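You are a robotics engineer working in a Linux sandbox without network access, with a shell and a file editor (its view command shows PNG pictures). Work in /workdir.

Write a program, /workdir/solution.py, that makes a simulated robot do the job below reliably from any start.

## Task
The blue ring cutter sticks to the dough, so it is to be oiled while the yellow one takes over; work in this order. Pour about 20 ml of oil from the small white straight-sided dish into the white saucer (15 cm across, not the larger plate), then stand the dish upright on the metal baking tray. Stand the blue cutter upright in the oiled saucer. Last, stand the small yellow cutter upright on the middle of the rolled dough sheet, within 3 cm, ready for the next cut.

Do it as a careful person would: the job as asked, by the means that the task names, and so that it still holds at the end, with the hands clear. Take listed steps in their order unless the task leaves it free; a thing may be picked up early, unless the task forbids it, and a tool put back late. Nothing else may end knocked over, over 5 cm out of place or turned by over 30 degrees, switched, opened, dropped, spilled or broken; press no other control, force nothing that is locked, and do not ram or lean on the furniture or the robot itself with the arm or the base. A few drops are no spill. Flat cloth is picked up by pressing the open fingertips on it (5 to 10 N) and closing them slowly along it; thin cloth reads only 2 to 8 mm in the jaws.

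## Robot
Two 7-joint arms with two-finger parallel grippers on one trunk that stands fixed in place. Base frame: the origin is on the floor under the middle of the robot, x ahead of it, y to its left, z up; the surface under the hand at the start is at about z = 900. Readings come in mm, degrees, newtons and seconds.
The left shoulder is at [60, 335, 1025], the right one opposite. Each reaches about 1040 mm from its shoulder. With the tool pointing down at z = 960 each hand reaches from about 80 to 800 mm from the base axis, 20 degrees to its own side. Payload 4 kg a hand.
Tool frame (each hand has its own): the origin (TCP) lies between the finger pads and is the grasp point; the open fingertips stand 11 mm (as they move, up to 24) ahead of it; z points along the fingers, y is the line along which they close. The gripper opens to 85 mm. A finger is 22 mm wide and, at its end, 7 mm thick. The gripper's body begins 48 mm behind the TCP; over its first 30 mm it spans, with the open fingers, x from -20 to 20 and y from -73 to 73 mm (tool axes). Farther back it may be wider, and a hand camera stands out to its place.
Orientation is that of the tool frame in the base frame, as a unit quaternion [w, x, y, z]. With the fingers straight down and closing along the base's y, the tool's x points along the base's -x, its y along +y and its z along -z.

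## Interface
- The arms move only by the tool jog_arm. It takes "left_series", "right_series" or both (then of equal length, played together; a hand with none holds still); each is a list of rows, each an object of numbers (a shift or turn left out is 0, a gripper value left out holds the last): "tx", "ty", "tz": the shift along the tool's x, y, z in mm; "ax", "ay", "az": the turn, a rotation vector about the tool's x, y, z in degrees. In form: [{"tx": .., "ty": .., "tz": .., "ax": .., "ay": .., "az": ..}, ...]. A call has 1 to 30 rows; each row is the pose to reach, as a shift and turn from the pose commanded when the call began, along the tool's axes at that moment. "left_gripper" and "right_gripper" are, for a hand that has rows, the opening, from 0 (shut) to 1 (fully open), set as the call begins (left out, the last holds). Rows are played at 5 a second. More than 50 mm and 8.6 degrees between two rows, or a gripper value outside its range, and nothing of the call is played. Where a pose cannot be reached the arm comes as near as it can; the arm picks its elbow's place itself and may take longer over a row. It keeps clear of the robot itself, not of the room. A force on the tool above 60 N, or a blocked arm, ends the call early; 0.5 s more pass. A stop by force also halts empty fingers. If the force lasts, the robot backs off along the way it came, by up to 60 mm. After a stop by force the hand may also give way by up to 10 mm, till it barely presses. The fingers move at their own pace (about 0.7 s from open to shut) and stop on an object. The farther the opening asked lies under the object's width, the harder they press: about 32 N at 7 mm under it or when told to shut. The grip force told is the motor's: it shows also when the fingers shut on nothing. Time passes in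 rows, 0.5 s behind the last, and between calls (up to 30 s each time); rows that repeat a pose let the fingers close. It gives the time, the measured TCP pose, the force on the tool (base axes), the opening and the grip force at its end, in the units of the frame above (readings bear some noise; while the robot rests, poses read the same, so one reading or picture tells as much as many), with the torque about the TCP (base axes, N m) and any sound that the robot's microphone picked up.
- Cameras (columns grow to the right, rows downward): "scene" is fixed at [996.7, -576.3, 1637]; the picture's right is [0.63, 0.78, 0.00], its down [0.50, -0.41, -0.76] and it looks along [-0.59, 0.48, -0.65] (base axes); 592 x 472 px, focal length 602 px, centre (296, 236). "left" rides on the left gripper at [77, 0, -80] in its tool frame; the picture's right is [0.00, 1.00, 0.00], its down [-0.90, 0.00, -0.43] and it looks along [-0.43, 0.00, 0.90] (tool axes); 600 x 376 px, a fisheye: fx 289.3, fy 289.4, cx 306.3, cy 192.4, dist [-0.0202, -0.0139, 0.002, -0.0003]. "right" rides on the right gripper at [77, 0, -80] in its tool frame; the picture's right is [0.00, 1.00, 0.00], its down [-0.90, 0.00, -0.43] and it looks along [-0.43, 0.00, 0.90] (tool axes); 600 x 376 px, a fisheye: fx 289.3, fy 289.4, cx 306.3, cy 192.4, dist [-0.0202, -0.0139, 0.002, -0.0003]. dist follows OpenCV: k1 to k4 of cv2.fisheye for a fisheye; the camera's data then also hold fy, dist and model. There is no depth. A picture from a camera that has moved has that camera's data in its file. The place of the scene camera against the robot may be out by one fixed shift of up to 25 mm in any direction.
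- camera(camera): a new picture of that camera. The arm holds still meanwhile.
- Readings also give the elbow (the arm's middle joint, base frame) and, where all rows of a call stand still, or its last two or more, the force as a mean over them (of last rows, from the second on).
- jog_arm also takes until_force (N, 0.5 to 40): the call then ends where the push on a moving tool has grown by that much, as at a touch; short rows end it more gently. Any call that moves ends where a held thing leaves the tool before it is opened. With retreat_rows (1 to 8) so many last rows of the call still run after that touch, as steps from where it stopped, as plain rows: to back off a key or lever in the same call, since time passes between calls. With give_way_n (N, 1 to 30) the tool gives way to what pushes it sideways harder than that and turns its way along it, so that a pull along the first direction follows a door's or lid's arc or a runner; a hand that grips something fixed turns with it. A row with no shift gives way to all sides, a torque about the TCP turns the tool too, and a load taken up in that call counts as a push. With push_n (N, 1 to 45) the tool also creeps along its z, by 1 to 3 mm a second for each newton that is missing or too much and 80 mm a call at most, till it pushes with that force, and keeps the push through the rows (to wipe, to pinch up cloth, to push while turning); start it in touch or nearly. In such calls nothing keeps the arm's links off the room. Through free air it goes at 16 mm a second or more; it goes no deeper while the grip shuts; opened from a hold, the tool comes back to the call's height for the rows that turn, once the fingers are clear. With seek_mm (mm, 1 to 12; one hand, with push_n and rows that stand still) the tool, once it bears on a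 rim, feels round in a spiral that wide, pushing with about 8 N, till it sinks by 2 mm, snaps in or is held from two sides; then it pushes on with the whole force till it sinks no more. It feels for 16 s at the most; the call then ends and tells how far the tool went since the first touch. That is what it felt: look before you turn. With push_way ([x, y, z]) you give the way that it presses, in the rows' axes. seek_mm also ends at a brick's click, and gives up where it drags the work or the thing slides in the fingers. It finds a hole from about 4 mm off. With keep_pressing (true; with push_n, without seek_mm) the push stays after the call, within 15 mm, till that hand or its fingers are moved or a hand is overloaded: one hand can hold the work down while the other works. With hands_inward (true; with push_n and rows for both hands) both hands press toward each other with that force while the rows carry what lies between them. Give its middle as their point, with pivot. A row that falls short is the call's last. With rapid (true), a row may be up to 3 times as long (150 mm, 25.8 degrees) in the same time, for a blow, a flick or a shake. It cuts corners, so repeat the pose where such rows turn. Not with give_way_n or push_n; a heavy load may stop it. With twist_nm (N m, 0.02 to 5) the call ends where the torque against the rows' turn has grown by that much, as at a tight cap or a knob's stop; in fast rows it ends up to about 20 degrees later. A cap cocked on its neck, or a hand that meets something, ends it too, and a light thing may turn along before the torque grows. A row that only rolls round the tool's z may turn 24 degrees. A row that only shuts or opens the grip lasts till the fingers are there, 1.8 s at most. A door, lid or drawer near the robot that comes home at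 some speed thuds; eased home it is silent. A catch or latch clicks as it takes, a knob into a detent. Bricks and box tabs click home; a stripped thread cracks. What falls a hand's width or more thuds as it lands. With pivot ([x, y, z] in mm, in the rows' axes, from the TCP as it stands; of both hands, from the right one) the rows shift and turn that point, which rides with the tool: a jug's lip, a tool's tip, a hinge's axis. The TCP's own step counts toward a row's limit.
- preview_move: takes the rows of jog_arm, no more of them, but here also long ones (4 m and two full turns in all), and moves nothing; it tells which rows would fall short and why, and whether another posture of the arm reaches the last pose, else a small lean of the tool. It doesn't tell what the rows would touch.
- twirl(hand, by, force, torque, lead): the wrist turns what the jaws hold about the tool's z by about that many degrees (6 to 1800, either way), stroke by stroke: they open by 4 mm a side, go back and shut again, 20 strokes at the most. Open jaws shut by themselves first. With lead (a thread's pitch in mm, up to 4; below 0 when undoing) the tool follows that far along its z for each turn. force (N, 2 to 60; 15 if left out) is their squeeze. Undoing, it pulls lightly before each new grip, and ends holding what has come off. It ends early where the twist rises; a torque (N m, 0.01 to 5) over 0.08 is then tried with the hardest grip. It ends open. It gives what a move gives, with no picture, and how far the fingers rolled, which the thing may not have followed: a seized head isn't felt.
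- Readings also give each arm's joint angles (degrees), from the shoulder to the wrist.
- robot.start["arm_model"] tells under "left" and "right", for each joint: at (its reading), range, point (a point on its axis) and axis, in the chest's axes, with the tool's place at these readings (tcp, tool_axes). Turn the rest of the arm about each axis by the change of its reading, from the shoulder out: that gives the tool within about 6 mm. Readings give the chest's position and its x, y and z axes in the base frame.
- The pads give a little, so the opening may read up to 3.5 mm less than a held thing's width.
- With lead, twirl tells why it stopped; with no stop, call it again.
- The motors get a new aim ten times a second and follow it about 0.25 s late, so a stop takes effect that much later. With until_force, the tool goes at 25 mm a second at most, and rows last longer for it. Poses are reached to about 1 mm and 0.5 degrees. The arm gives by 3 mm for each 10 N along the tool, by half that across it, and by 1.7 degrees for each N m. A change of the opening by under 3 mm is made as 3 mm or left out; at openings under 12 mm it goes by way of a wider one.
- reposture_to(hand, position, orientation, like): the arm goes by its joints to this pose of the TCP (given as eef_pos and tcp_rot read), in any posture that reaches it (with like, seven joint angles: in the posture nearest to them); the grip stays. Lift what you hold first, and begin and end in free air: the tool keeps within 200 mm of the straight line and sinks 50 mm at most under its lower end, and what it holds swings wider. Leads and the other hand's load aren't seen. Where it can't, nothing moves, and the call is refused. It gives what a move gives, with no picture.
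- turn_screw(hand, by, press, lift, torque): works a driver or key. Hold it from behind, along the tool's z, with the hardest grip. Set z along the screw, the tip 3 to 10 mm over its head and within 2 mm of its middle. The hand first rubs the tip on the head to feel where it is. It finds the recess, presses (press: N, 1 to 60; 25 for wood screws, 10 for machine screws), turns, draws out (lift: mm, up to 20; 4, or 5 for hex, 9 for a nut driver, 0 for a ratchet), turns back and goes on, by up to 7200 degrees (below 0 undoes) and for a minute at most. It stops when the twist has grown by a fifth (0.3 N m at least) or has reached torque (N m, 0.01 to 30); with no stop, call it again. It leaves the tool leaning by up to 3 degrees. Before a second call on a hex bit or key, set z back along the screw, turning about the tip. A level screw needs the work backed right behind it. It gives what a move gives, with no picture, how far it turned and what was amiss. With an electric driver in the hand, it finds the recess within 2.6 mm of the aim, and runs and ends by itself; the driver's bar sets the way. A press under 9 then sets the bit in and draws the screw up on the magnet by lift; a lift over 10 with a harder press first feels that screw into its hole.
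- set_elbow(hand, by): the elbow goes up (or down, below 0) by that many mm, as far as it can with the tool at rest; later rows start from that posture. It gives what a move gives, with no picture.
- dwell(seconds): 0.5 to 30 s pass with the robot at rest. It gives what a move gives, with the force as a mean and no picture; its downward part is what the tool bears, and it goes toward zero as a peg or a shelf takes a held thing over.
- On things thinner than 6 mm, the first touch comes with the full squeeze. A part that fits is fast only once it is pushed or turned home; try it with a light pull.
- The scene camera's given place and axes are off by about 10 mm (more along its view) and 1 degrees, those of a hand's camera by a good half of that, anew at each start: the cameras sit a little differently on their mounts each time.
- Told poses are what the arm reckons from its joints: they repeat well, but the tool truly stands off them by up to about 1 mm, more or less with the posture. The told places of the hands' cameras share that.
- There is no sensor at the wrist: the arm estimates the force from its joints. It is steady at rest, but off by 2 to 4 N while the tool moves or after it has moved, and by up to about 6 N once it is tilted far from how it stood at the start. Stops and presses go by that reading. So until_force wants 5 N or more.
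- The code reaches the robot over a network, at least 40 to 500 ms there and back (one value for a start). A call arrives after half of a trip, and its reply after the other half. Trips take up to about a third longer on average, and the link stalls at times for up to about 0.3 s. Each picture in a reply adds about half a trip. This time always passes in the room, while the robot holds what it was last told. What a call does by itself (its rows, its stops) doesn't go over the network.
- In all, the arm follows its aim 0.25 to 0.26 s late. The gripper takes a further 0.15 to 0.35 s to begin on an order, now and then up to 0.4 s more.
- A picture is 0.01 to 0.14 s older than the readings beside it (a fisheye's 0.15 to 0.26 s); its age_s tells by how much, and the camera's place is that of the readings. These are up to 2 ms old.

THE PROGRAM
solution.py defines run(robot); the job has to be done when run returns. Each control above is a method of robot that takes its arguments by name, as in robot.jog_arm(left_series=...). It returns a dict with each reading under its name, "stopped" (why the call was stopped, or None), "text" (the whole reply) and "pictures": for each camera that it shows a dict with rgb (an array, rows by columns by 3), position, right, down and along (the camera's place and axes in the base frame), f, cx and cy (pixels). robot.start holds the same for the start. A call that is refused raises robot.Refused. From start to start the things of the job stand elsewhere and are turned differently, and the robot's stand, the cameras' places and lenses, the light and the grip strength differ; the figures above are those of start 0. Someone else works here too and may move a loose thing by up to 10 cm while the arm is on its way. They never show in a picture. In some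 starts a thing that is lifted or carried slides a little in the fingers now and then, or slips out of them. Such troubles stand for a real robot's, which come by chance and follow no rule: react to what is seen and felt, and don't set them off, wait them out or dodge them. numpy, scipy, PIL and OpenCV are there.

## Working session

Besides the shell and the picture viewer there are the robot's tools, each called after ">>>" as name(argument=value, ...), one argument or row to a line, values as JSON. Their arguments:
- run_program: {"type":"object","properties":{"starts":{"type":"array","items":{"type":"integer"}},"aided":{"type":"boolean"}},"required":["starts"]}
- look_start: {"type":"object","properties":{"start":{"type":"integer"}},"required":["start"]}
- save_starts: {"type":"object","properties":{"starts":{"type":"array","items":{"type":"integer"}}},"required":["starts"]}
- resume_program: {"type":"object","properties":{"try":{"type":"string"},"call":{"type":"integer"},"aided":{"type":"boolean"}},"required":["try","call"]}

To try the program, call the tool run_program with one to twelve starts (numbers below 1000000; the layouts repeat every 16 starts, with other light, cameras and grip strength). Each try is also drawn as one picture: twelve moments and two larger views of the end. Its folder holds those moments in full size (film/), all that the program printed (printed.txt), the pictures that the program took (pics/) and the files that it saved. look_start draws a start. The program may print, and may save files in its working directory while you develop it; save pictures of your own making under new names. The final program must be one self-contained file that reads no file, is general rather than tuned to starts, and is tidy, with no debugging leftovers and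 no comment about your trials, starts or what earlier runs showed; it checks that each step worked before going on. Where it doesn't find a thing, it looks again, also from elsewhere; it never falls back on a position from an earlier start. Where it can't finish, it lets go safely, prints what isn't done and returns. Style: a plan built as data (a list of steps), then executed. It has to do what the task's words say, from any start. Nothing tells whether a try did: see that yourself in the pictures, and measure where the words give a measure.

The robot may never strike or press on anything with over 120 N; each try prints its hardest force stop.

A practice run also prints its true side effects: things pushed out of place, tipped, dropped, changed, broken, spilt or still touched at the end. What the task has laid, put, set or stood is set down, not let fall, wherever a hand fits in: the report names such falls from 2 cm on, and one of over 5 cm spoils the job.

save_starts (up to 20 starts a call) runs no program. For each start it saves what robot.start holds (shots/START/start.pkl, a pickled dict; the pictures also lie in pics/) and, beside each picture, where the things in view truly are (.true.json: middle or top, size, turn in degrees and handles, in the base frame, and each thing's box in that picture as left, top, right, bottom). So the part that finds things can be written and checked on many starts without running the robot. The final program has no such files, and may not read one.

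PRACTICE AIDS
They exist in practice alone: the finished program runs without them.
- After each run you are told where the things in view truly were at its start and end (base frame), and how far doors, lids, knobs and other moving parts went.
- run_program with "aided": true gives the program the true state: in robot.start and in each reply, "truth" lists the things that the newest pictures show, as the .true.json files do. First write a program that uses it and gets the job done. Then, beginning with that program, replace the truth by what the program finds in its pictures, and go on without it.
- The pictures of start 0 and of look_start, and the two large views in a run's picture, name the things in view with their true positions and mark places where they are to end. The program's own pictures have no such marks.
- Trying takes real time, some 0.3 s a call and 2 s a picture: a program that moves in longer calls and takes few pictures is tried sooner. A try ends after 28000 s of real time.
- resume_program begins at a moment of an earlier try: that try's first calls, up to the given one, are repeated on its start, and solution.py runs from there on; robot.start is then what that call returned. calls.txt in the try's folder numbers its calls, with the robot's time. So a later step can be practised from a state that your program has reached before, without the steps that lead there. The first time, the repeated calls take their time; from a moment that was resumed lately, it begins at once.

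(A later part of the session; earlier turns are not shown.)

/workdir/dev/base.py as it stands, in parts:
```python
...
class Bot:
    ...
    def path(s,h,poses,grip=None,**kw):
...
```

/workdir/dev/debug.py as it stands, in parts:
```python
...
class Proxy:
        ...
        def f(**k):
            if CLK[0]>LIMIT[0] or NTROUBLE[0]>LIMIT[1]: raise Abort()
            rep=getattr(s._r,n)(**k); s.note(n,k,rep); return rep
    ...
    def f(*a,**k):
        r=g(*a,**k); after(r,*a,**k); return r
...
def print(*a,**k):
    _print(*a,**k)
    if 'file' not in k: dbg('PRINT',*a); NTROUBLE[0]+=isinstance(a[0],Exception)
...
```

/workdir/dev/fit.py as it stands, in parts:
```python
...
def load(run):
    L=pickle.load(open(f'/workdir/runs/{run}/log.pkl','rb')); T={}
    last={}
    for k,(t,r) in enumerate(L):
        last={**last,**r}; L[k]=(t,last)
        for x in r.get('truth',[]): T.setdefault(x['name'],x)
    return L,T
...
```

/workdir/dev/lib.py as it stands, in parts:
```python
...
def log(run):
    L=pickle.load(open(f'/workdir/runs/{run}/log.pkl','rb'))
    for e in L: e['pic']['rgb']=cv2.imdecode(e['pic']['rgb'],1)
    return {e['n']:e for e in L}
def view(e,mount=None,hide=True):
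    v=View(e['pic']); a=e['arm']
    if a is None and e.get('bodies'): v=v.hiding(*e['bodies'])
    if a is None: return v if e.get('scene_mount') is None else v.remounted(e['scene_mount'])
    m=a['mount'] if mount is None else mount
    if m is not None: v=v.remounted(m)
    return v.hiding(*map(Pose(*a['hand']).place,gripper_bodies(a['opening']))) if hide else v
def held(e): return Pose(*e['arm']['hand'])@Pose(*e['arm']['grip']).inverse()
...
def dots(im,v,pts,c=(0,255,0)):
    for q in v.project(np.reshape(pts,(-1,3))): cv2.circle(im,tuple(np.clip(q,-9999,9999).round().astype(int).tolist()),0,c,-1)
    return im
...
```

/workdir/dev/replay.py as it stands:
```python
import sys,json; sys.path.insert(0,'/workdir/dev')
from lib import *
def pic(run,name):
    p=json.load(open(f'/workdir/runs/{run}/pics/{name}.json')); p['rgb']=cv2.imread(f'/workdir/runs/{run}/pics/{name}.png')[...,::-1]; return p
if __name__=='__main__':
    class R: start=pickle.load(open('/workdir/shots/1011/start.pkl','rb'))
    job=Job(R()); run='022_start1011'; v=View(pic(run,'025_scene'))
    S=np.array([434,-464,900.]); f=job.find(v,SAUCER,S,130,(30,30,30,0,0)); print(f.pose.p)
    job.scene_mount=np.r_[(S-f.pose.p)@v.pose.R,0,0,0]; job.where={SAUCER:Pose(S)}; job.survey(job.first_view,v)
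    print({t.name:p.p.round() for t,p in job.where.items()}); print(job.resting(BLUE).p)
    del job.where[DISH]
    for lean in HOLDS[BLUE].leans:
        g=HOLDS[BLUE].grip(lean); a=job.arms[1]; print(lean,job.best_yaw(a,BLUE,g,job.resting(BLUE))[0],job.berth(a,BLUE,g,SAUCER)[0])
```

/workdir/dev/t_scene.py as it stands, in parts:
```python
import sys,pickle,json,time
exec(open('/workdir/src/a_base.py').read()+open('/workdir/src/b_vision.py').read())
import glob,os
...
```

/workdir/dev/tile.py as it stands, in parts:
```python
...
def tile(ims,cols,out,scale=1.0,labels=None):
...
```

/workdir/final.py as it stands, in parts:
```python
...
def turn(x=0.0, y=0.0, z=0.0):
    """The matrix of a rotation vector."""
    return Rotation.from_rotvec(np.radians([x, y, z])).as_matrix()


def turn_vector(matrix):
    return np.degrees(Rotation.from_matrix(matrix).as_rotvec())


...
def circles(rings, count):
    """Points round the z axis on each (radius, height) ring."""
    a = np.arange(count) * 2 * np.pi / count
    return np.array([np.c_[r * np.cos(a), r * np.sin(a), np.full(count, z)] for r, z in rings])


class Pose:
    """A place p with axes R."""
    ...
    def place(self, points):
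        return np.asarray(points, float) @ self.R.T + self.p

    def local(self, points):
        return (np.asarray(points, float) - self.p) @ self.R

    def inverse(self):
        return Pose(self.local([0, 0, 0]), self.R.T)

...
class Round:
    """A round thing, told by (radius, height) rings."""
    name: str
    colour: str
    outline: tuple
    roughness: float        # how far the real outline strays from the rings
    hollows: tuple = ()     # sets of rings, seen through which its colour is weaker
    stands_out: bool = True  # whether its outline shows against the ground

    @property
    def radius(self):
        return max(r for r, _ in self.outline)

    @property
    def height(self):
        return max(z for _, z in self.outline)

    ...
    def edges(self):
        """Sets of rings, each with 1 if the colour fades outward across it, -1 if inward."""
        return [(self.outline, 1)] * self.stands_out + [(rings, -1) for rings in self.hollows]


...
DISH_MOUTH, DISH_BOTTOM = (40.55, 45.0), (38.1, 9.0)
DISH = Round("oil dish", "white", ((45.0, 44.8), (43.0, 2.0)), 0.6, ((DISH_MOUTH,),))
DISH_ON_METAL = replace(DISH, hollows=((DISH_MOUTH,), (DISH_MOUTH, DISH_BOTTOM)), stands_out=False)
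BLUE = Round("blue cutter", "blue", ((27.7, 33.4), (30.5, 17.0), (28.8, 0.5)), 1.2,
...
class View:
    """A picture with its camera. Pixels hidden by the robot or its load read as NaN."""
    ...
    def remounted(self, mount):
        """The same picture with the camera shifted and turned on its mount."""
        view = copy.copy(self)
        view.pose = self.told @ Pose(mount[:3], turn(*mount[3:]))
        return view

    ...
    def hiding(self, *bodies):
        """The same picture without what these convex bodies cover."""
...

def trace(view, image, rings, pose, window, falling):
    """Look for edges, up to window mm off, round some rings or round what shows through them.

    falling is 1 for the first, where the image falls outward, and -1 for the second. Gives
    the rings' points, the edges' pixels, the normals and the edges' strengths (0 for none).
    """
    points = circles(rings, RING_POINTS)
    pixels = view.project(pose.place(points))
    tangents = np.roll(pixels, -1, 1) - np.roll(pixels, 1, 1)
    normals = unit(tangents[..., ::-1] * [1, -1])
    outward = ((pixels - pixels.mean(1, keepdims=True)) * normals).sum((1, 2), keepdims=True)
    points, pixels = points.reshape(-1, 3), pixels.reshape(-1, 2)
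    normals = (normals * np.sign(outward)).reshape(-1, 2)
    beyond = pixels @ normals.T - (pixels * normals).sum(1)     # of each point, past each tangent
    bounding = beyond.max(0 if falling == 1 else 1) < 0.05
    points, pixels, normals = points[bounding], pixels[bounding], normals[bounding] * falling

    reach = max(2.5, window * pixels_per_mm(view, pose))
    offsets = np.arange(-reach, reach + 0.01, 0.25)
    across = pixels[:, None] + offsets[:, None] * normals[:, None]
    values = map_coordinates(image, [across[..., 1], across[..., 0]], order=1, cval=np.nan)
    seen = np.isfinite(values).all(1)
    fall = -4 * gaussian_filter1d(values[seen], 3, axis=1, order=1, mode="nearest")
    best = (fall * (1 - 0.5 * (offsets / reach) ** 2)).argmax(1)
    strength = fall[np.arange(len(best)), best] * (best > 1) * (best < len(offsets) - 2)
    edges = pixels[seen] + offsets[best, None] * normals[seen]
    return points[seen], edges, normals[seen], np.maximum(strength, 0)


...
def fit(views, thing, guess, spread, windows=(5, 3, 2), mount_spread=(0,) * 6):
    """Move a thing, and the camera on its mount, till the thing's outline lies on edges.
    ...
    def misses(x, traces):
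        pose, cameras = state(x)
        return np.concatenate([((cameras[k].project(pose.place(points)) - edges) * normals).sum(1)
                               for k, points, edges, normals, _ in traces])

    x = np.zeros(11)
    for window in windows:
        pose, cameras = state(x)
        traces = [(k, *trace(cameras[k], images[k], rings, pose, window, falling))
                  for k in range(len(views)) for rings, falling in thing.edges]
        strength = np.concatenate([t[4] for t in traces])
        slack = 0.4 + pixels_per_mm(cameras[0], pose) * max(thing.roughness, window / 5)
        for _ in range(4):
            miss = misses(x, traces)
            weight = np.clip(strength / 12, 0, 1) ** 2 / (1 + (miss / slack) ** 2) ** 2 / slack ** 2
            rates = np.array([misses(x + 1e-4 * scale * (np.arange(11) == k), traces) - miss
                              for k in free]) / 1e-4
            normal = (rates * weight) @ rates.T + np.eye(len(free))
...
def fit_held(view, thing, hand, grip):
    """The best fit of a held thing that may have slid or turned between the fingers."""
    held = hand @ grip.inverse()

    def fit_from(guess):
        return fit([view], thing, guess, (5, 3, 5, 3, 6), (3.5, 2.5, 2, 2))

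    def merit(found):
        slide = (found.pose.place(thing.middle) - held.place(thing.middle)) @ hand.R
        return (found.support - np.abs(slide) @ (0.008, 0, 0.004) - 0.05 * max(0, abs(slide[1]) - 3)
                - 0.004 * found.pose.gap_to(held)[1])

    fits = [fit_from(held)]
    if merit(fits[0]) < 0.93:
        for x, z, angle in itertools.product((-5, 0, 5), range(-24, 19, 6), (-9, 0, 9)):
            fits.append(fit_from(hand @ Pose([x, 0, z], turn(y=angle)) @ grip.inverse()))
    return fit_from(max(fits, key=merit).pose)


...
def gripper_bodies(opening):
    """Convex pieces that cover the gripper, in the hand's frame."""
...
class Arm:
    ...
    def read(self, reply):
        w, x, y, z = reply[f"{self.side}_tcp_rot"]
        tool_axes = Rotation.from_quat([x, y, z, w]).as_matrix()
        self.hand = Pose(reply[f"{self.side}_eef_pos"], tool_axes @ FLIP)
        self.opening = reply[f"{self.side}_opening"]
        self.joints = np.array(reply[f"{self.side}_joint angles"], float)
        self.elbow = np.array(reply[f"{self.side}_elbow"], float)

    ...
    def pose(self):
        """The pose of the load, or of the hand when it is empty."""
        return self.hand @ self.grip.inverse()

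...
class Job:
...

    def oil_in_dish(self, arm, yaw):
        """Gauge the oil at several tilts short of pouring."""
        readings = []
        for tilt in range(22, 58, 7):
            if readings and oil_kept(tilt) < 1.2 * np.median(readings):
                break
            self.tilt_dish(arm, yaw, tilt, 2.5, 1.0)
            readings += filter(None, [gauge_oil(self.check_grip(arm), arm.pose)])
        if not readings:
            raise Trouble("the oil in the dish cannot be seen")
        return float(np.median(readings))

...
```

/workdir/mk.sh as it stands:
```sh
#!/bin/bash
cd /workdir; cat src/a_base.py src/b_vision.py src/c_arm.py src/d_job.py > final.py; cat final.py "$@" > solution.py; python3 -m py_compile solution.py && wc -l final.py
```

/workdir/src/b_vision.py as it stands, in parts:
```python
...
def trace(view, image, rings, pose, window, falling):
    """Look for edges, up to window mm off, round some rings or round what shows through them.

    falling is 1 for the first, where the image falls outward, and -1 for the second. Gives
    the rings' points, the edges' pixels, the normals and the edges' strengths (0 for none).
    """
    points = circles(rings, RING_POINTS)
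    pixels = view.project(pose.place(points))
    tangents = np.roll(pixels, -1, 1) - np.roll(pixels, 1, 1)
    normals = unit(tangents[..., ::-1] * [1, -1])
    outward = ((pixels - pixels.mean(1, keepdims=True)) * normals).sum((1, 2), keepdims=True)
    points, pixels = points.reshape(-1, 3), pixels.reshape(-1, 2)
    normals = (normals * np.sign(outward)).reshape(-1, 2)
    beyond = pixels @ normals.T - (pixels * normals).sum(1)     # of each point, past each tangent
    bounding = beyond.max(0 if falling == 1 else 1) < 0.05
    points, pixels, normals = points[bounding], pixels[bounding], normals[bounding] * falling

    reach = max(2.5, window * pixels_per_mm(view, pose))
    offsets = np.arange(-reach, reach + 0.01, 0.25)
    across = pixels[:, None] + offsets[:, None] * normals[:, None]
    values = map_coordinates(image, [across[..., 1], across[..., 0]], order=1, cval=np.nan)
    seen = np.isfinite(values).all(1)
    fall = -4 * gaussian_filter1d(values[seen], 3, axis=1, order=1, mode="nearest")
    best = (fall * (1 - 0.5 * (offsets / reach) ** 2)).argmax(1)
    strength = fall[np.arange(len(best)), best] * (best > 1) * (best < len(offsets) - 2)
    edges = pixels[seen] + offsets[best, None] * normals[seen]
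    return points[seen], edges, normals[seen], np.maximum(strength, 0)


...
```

View /tmp/t.png

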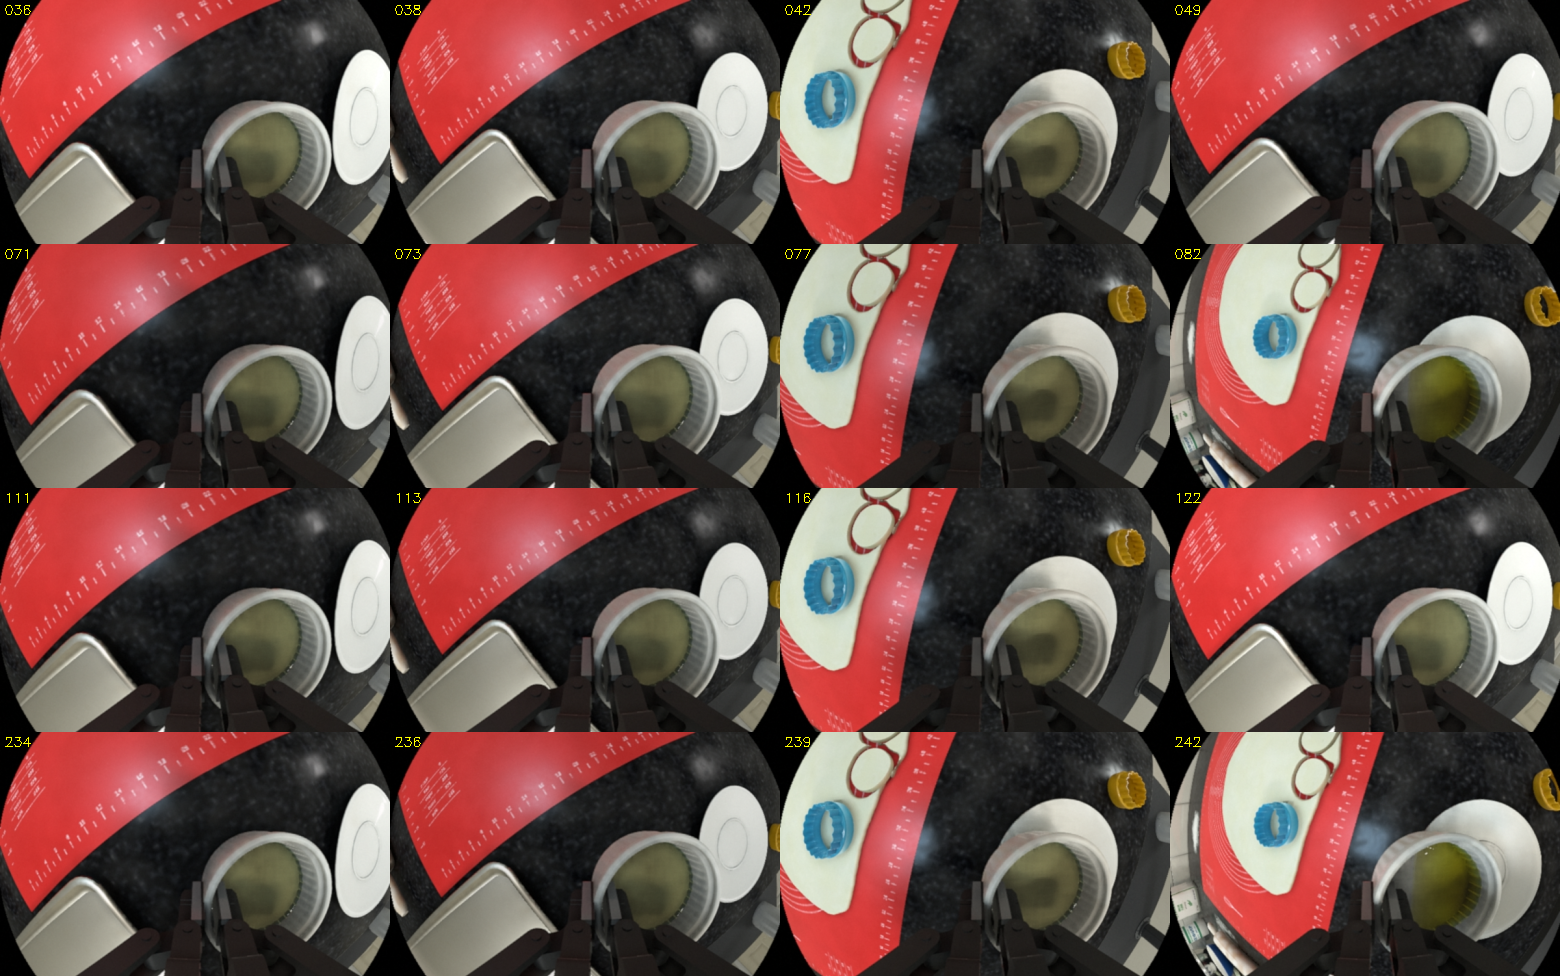

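```bash
cd /workdir && cat dev/t_held.py; cat dev/t_slides.py | head -40; cat > /tmp/r.py <<'EOF'
import sys; sys.path.insert(0,'/workdir/dev')
from replay import *
L=log('033_start2011'); e=L[14]; H=Pose(*e['arm']['hand']); cam=H.inverse()@View(e['pic']).told; mount=e['arm']['mount']
def get(n,op=7.2):
    v=View(pic('032_start2011',n+'_left')); hand=v.told@cam.inverse()
    return v.remounted(mount).hiding(*map(hand.place,gripper_bodies(op))),hand
ims=[];lab=[]
for seq in (['036','038','042'],['071','073','077','082'],['111','113','116'],['140','142','144','148'],['171','173','175','178']):
    grip=Pose(*e['arm']['grip'])
    for n in seq:
        v,hand=get(n); held=hand@grip.inverse(); f0=fit([v],DISH,held,(5,3,5,3,6),(3.5,2.5,2,2)); f=fit_held(v,DISH,hand,grip)
        print(n,'stay %.2f'%f0.support,held.local(f0.pose.p).round(1),'best %.2f'%f.support,held.local(f.pose.p).round(1),turn_vector(held.R.T@f.pose.R).round(1))
        if n in('042','077','116','148','178','082'):
            im=np.nan_to_num(v.rgb).astype(np.uint8)[...,::-1].copy()
            for p,c in((held,(0,255,0)),(f.pose,(0,0,255))): dots(im,v,p.place(circles([*DISH.outline,DISH_MOUTH],60)),c)
            ims.append(im[80:,280:580]); lab.append(n)
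        grip=f.pose.inverse()@hand
tile(ims,3,'/tmp/t.png',1.7,lab)
EOF
python3 /tmp/r.py
```

```text
import sys,time; sys.path.insert(0,'/workdir/dev')
from lib import *
rng=np.random.default_rng(0); res={}; job=Job.__new__(Job)
for run in sys.argv[1:]:
    for n,e in log(run).items():
        if 'check_grip' not in e['stack'] or not e['arm']['load']: continue
        t=BY[e['arm']['load']]; v=view(e); hand=Pose(*e['arm']['hand']); grip=Pose(*e['arm']['grip']); x=e['truth'][NAMES[t]]
        job.where={BY[k]:Pose(*p) for k,p in e['where'].items() if k in BY}
        ref=None
        for k in range(2):
            a=rng.uniform(0,6.3); g=grip if k==0 else (hand.inverse()@ref).inverse()@Pose(rng.uniform(4,13 if t is not DISH else 8)*np.array([np.cos(a),0,np.sin(a)]),turn(y=rng.uniform(-12,12)))
            f=fit_held(v,t,hand,g); ref=ref or f.pose
            err=np.linalg.norm(f.pose.place([0,0,t.height/2+.3])-x['centre']); te=abs(f.pose.tilt-x['tilt'])
            res.setdefault((t.name,k),[]).append((err,te,f.pose.gap_to(ref)[1]))
            if err>5 or te>4 or f.pose.gap_to(ref)[1]>4: print(run,n,t.name,k,'err %.1f tilt %.1f/%d sup %.2f gap %s'%(err,f.pose.tilt,x['tilt'],f.support,np.round(f.pose.gap_to(ref),1)),flush=True)
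for k,a in sorted(res.items()): print(k,len(a),'median',np.round(np.median(a,0),1),'p95',np.round(np.percentile(a,95,axis=0),1))
import sys; sys.path.insert(0,'/workdir/dev')
from lib import *
for run in sys.argv[1:]:
    L=pickle.load(open(f'/workdir/runs/{run}/log.pkl','rb')); last=None
    for e in L:
        if 'check_grip' not in e['stack'] or not e['arm']['load']: continue
        t=BY[e['arm']['load']]; hand=Pose(*e['arm']['hand']); x=e['truth'][NAMES[t]]; c=hand.local(x['centre'])
        if last and last[0] is t and e['stack'][-3:-1]!=['take','check_grip']:
            d=c-last[1]
            if np.hypot(d[0],d[2])>3.2 and abs(e['clock']-last[2])<25: print(run,e['n'],t.name,'slide',np.round(d,1),'%.1f'%np.linalg.norm(d),'tilt',x['tilt'],'vs',round(held(e).tilt),e['stack'][-3:-1])
        last=(t,c,e['clock'])
036 stay 0.99 [ 0.5 -0.   0.1] best 0.99 [ 0.5 -0.   0.1] [ 0.1 -0.3 -0. ]
038 stay 0.84 [ 0.1 -0.  -0. ] best 0.83 [ 0.1 -0.1 -0.1] [-0.1 -0.1 -0.2]
042 stay 0.74 [-0.1  0.1  0.3] best 0.85 [ -2.5  -0.9 -12. ] [ 2.2 -0.1  0. ]
071 stay 0.99 [0.7 0.  0.9] best 0.99 [0.7 0.1 0.9] [ 0.1 -0.1  0. ]
073 stay 0.85 [ 0. -0. -0.] best 0.85 [ 0.  -0.  -0.1] [ 0.   0.  -0.4]
077 stay 0.75 [-0.1  0.1  0.3] best 0.75 [-0.   0.1  0.2] [-0.2 -0.1  0.4]
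082 stay 0.81 [-0.1  0.1 -0.1] best 0.83 [-0.1  0.  -0.1] [-0.2 -0.1  0. ]
111 stay 0.99 [ 1.  -0.  -0.1] best 0.99 [ 1.  -0.  -0.1] [ 0.1 -0.1  0. ]
113 stay 0.84 [-0.   0.1 -0. ] best 0.84 [-0.   0.1 -0. ] [ 0.1  0.1 -0. ]
116 stay 0.73 [0.  0.  0.2] best 0.83 [ -2.6  -0.8 -12.1] [2.3 0.  0. ]
140 stay 1.00 [-0.   0.5  0.4] best 1.00 [-0.   0.5  0.4] [0.7 0.1 0. ]
142 stay 0.99 [ 1.2 -0.4  0.1] best 0.99 [ 1.2 -0.4  0.1] [-0.5 -0.   0. ]
144 stay 0.84 [ 0.1  0.  -0. ] best 0.84 [ 0.1  0.  -0. ] [ 0.1  0.1 -0. ]
148 stay 0.73 [-0.   0.   0.2] best 0.75 [-0.   0.   0.2] [-0.2 -0.1  0.4]
171 stay 1.00 [-1.   0.6  0. ] best 1.00 [-1.   0.6  0. ] [0.9 0.2 0. ]
173 stay 0.99 [ 2.6 -0.6  0.2] best 0.99 [ 2.6 -0.6  0.2] [-0.7 -0.1  0. ]
175 stay 0.84 [ 0.   0.  -0.1] best 0.83 [0.  0.1 0. ] [ 0.1 -0.  -0.4]
178 stay 0.72 [-0.2  0.1  0.3] best 0.83 [ -2.5  -0.8 -12.1] [2.3 0.  0.6]
```

View /tmp/t.png

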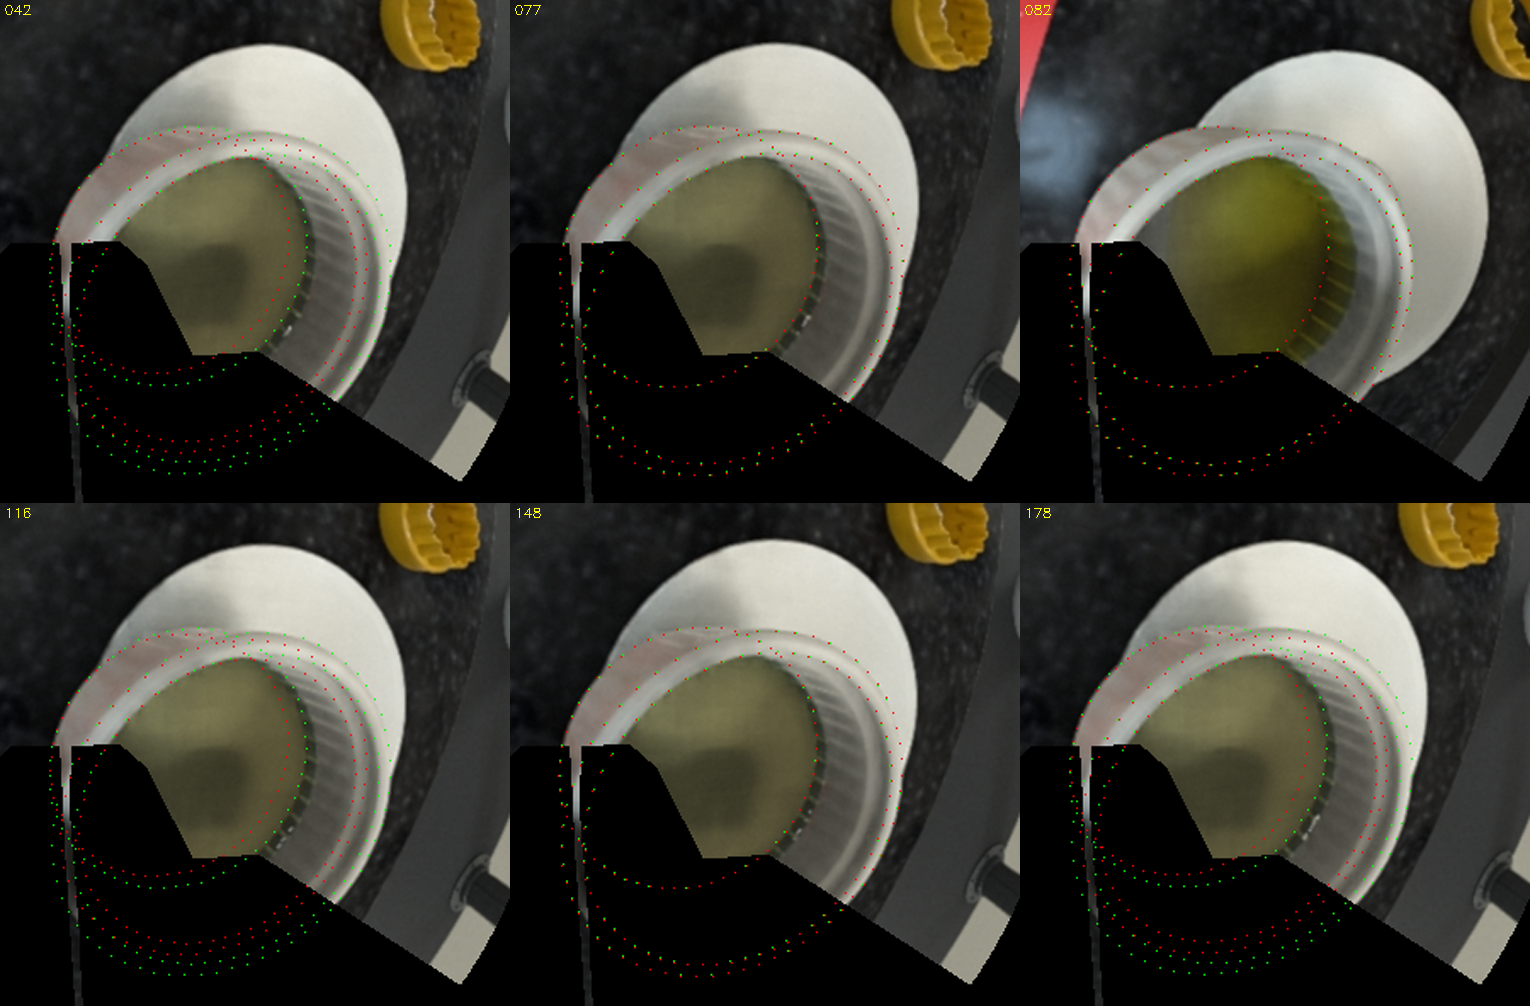

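```bash
cd /workdir && python3 dev/t_slides.py $(cd runs; for d in 01[5-9]_* 02[01]_* 03[013]_*; do [ -f $d/log.pkl ] && echo $d; done) 2>&1 | grep -v "yellow" | head -40
```

```text
015_start10 13 oil dish slide [ 1.  -0.6 -4.6] 4.7 tilt 1 vs 0 ['attempt', 'x_spill']
015_start2 18 oil dish slide [ 0.   0.5 -4.5] 4.5 tilt 47 vs 46 ['pour', 'oil_in_saucer']
015_start4 20 oil dish slide [ 1.4  0.4 -4.9] 5.2 tilt 46 vs 46 ['pour', 'oil_in_saucer']
016_start15 24 oil dish slide [-0.3  0.6 -6.8] 6.8 tilt 1 vs 0 ['stand', 'bring_over']
016_start17 21 oil dish slide [  0.    0.2 -20.3] 20.3 tilt 2 vs 0 ['stand', 'bring_over']
016_start17 31 blue cutter slide [ 3.4  0.1 11. ] 11.5 tilt 1 vs 0 ['stand', 'bring_over']
016_start21 24 oil dish slide [  1.5  -0.4 -12.6] 12.7 tilt 2 vs 0 ['stand', 'bring_over']
016_start24 23 oil dish slide [-0.1  0.4 -5.2] 5.2 tilt 3 vs 0 ['stand', 'set_down']
019_start46 42 blue cutter slide [-0.8  1.1 -5.7] 5.9 tilt 97 vs 96 ['forced', 'take']
019_start46 50 blue cutter slide [ 0.1 -0.6  5. ] 5.0 tilt 98 vs 96 ['stand', 'take']
019_start49 32 blue cutter slide [ 3.2 -0.7  0.5] 3.3 tilt 96 vs 96 ['x_lay', 'set_down']
019_start51 37 blue cutter slide [-0.6 -0.8 -4.9] 5.0 tilt 98 vs 96 ['forced', 'take']
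020_start56 24 blue cutter slide [6.8 1.6 3.8] 8.0 tilt 97 vs 97 ['x_lay', 'set_down']
020_start56 29 blue cutter slide [-6.1  0.5 -6.9] 9.2 tilt 98 vs 100 ['forced', 'take']
021_start70 14 oil dish slide [-0.9  0.1 -4.1] 4.2 tilt 1 vs 0 ['pour', 'bring_over']
021_start71 23 oil dish slide [ 0.7 -0.3 -6.5] 6.5 tilt 48 vs 46 ['pour', 'oil_in_saucer']
021_start71 25 oil dish slide [ -1.1  -0.1 -13.1] 13.1 tilt 3 vs 0 ['stand', 'bring_over']
030_start21 26 oil dish slide [-1.   0.1 -4.5] 4.6 tilt 2 vs 0 ['stand', 'bring_over']
031_start118 29 oil dish slide [ 0.4 -0.1 -4.3] 4.3 tilt 46 vs 46 ['pour', 'oil_in_saucer']
031_start118 31 oil dish slide [-0.5 -0.4 -5.6] 5.6 tilt 1 vs 0 ['stand', 'bring_over']
031_start162 26 oil dish slide [-0.4 -0.2 -7.2] 7.2 tilt 1 vs 0 ['stand', 'bring_over']
```

```bash
cd /workdir && cat > dev/t_held2.py <<'EOF'
import sys,time; sys.path.insert(0,'/workdir/dev')
import lib
from replay import *
def corpus():
    D=[]
    for run in sorted(os.path.basename(r) for p in('016','021','030','031','033') for r in glob.glob(f'/workdir/runs/{p}_*')):
        for n,e in log(run).items():
            if 'check_grip' not in e['stack'] or e['arm']['load']!='oil dish': continue
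            if not {'bring_over','oil_in_dish','oil_in_saucer','set_down'}&set(e['stack']): continue
            if 'bring_over' not in e['stack'] and n%3: continue
            x=e['truth']['oil dish']; D.append(((run,n,e['stack'][-3]),e['pic'],e['arm'],np.array(x['centre'],float),x['tilt']))
    e=log('033_start2011')[14]; H=Pose(*e['arm']['hand']); cam=H.inverse()@View(e['pic']).told; grip=Pose(*e['arm']['grip'])
    for a,b in(('038','042'),('073','077'),('113','116'),('175','178'),('206','209')):
        def get(n):
            p=pic('032_start2011',n+'_left'); hand=View(p).told@cam.inverse(); return p,{**e['arm'],'hand':(hand.p,hand.R)},hand
        p,arm,hand=get(a); g=fit_held(view({'pic':p,'arm':arm}),DISH,hand,grip).pose.inverse()@hand
        p,arm,hand=get(b); arm['grip']=(g.p,g.R); D.append((('2011',b,''),p,arm,(hand@g.inverse()).place([0,0,22.7]),0))
    return D
if not os.path.exists('/tmp/held.pkl'): pickle.dump(corpus(),open('/tmp/held.pkl','wb'))
D=pickle.load(open('/tmp/held.pkl','rb')); print(len(D))
src=open('/workdir/src/b_vision.py').read()
for variant in sys.argv[1:]:
    s=src; thing=DISH
    if 'A' in variant: s=s.replace('    best = (fall *','    if falling==1: fall=np.maximum(fall,-%s*fall)\n    best = (fall *'%(1 if 'h' not in variant else .5))
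    if 'B' in variant: thing=replace(DISH,hollows=DISH_ON_METAL.hollows)
    G=dict(vars(lib)); exec(s,G); rng=np.random.default_rng(0); res={0:[],1:[]}; t0=time.time()
    for tag,p,arm,c,tilt in D:
        v=view({'pic':p,'arm':arm}); hand=Pose(*arm['hand']); grip=Pose(*arm['grip']); held=hand@grip.inverse()
        true=Pose(c-held.R@[0,0,22.7],held.R)
        for k in(0,1):
            g=grip if k==0 else true.inverse()@hand@Pose([rng.uniform(-2,2),0,-rng.uniform(4,16)],turn(y=rng.uniform(-3,3)))
            f=G['fit_held'](v,thing,hand,g); err=np.linalg.norm(f.pose.place([0,0,22.7])-c); te=abs(f.pose.tilt-tilt); res[k].append((err,te,f.support))
            if err>5 or te>4: print(variant,tag,k,'err %.1f tilt %.1f/%d sup %.2f'%(err,f.pose.tilt,tilt,f.support),flush=True)
    for k,a in res.items(): print('==',variant,k,'median',np.round(np.median(a,0),2),'p95',np.round(np.percentile(a,95,axis=0),2),'p5',np.round(np.percentile(a,5,axis=0),2),'%.0f s'%(time.time()-t0),flush=True)
EOF
python3 dev/t_held2.py; (OMP_NUM_THREADS=1 python3 dev/t_held2.py 0 B > /tmp/a.txt 2>&1 &  OMP_NUM_THREADS=1 python3 dev/t_held2.py A AB > /tmp/b.txt 2>&1; wait); cat /tmp/a.txt /tmp/b.txt
```

```text
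202
Still running in the background as job /tmp/bash_jobs.1000/6a1061a48275 (pid 11019).
```

```bash
cat /tmp/a.txt /tmp/b.txt | cut -c1-140
```

```text
202
0 ('016_start23', 15, 'pour') 0 err 12.1 tilt 29.2/26 sup 0.70
0 ('2011', '042', '') 0 err 12.4 tilt 2.1/0 sup 0.85
0 ('2011', '077', '') 1 err 12.5 tilt 2.0/0 sup 0.80
0 ('2011', '116', '') 0 err 12.4 tilt 2.2/0 sup 0.86
0 ('2011', '209', '') 0 err 12.5 tilt 2.0/0 sup 0.85
== 0 0 median [1.89 0.47 0.88] p95 [3.14 1.12 0.94] p5 [0.6  0.05 0.74] 409 s
== 0 1 median [1.84 0.44 0.88] p95 [3.01 1.07 0.94] p5 [0.6  0.05 0.73] 409 s
B ('016_start14', 27, 'stand') 0 err 5.7 tilt 0.2/3 sup 0.78
B ('016_start14', 27, 'stand') 1 err 5.4 tilt 0.2/3 sup 0.78
B ('016_start15', 13, 'pour') 0 err 9.0 tilt 2.4/4 sup 0.62
B ('016_start15', 13, 'pour') 1 err 9.7 tilt 1.5/4 sup 0.67
B ('016_start21', 13, 'pour') 0 err 9.1 tilt 2.8/5 sup 0.60
B ('016_start21', 13, 'pour') 1 err 8.6 tilt 1.4/5 sup 0.58
B ('016_start22', 27, 'stand') 0 err 5.8 tilt 0.3/3 sup 0.77
B ('016_start22', 27, 'stand') 1 err 5.5 tilt 0.3/3 sup 0.78
B ('016_start23', 13, 'pour') 0 err 11.0 tilt 1.5/5 sup 0.61
B ('016_start23', 15, 'pour') 0 err 12.1 tilt 29.1/26 sup 0.58
B ('016_start23', 27, 'stand') 0 err 6.9 tilt 0.5/3 sup 0.83
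B ('016_start25', 27, 'stand') 0 err 5.2 tilt 0.6/1 sup 0.78
B ('021_start63', 14, 'pour') 1 err 6.8 tilt 6.8/3 sup 0.75
B ('021_start66', 14, 'pour') 1 err 10.5 tilt 4.8/1 sup 0.74
B ('2011', '178', '') 0 err 7.4 tilt 5.3/0 sup 0.78
B ('2011', '178', '') 1 err 7.5 tilt 5.3/0 sup 0.78
== B 0 median [1.9  0.49 0.73] p95 [4.82 1.8  0.95] p5 [0.52 0.05 0.61] 598 s
== B 1 median [1.9  0.49 0.73] p95 [3.74 2.01 0.95] p5 [0.59 0.05 0.62] 598 s
202
A ('2011', '178', '') 1 err 13.5 tilt 0.3/0 sup 0.92
== A 0 median [1.83 0.45 0.95] p95 [3.  1.1 1. ] p5 [0.55 0.06 0.86] 299 s
== A 1 median [1.83 0.44 0.96] p95 [2.99 1.1  1.  ] p5 [0.54 0.05 0.86] 299 s
AB ('016_start17', 24, 'stand') 0 err 5.5 tilt 0.1/3 sup 0.85
AB ('016_start23', 13, 'pour') 0 err 8.5 tilt 2.1/5 sup 0.69
AB ('016_start34', 13, 'pour') 1 err 6.9 tilt 2.5/1 sup 0.74
AB ('021_start63', 14, 'pour') 0 err 11.8 tilt 0.4/3 sup 0.65
AB ('021_start66', 14, 'pour') 1 err 6.8 tilt 2.5/1 sup 0.68
AB ('030_start1011', 15, 'pour') 1 err 6.2 tilt 2.2/1 sup 0.61
AB ('030_start44', 15, 'pour') 1 err 7.9 tilt 2.6/1 sup 0.72
AB ('2011', '178', '') 1 err 7.7 tilt 4.8/0 sup 0.84
== AB 0 median [1.84 0.49 0.79] p95 [3.36 1.48 0.99] p5 [0.57 0.04 0.7 ] 500 s
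== AB 1 median [1.84 0.51 0.79] p95 [3.63 1.37 0.99] p5 [0.58 0.05 0.7 ] 500 s
```

```bash
cd /workdir && cat > /tmp/e.py <<'EOF'
import sys; sys.path.insert(0,'dev'); from sub import sub
sub('src/a_base.py',
('''    stands_out: bool = True  # whether its outline shows against the ground
''','''    ground: str = "duller"  # what it is seen against: "duller", "any", or "alike" (no outline)
'''),
('''        return [(self.outline, 1)] * self.stands_out + [(rings, -1) for rings in self.hollows]
''','''        outlines = [] if self.ground == "alike" else [(self.outline, 1)]
        return outlines + [(rings, -1) for rings in self.hollows]
'''),
('(DISH_MOUTH, DISH_BOTTOM)), stands_out=False)','(DISH_MOUTH, DISH_BOTTOM)), ground="alike")'))
sub('src/b_vision.py',
('def trace(view, image, rings, pose, window, falling):','def trace(view, image, rings, pose, window, falling, ground):'),
('''    best = (fall *''','''    if falling == 1 and ground == "any":
        fall = np.abs(fall)
    best = (fall *'''),
('rings, pose, window, falling))\n','rings, pose, window, falling, thing.ground))\n'),
('''    held = hand @ grip.inverse()

    def fit_from''','''    held = hand @ grip.inverse()
    if thing.colour == "white":
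        thing = replace(thing, ground="any")

    def fit_from'''))
EOF
python3 /tmp/e.py; ./mk.sh; awk 'length>100' final.py; grep -n "stands_out" -r src; python3 /tmp/r.py
```

```text
1534 final.py
036 stay 0.99 [ 0.5 -0.   0.1] best 0.99 [ 0.5 -0.   0.1] [ 0.1 -0.3 -0. ]
038 stay 0.84 [ 0.1 -0.  -0. ] best 0.90 [ 0.1 -0.1 -0.1] [-0.1 -0.1 -0.2]
042 stay 0.74 [-0.1  0.1  0.3] best 0.91 [-0.1  0.1  0.3] [0.  0.2 0.4]
071 stay 0.99 [0.7 0.  0.9] best 0.99 [0.7 0.1 0.9] [ 0.1 -0.1  0. ]
073 stay 0.85 [ 0. -0. -0.] best 0.91 [-0.  -0.  -0.1] [ 0.1  0.  -0.4]
077 stay 0.74 [-0.1  0.1  0.3] best 0.89 [-0.1  0.1  0.3] [-0.1  0.1  0. ]
082 stay 0.80 [-0.  -0.  -0.2] best 0.90 [ 0.  -0.  -0.2] [-0.  -0.1 -0. ]
111 stay 0.99 [ 1.  -0.  -0.1] best 0.99 [ 1.  -0.  -0.1] [ 0.1 -0.1  0. ]
113 stay 0.84 [-0.   0.1 -0. ] best 0.89 [-0.   0.  -0.1] [0.1 0.1 0.4]
116 stay 0.74 [0.  0.1 0.3] best 0.89 [0.  0.  0.2] [-0.2 -0.1 -0. ]
140 stay 1.00 [-0.   0.5  0.4] best 1.00 [-0.   0.5  0.4] [0.7 0.1 0. ]
142 stay 0.99 [ 1.2 -0.4  0.1] best 0.99 [ 1.2 -0.4  0.1] [-0.5 -0.   0. ]
144 stay 0.84 [ 0.1  0.  -0. ] best 0.88 [ 0.1  0.  -0. ] [0.1 0.1 0. ]
148 stay 0.73 [0.  0.  0.3] best 0.89 [-0.1  0.2  0.3] [-0.   0.1 -0.4]
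171 stay 1.00 [-1.   0.6  0. ] best 1.00 [-1.   0.6  0. ] [0.9 0.2 0. ]
173 stay 0.99 [ 2.6 -0.6  0.2] best 0.99 [ 2.6 -0.6  0.2] [-0.7 -0.1  0. ]
175 stay 0.84 [ 0.   0.  -0.1] best 0.88 [-0.   0.1 -0. ] [ 0.1  0.  -0.4]
178 stay 0.73 [-0.2  0.1  0.3] best 0.92 [-0.3  0.2  0.4] [0.2 0.3 0. ]
```

```bash
cd /workdir && ./mk.sh dev/debug.py; cat dev/brief.sh
```

```text
1534 final.py
```

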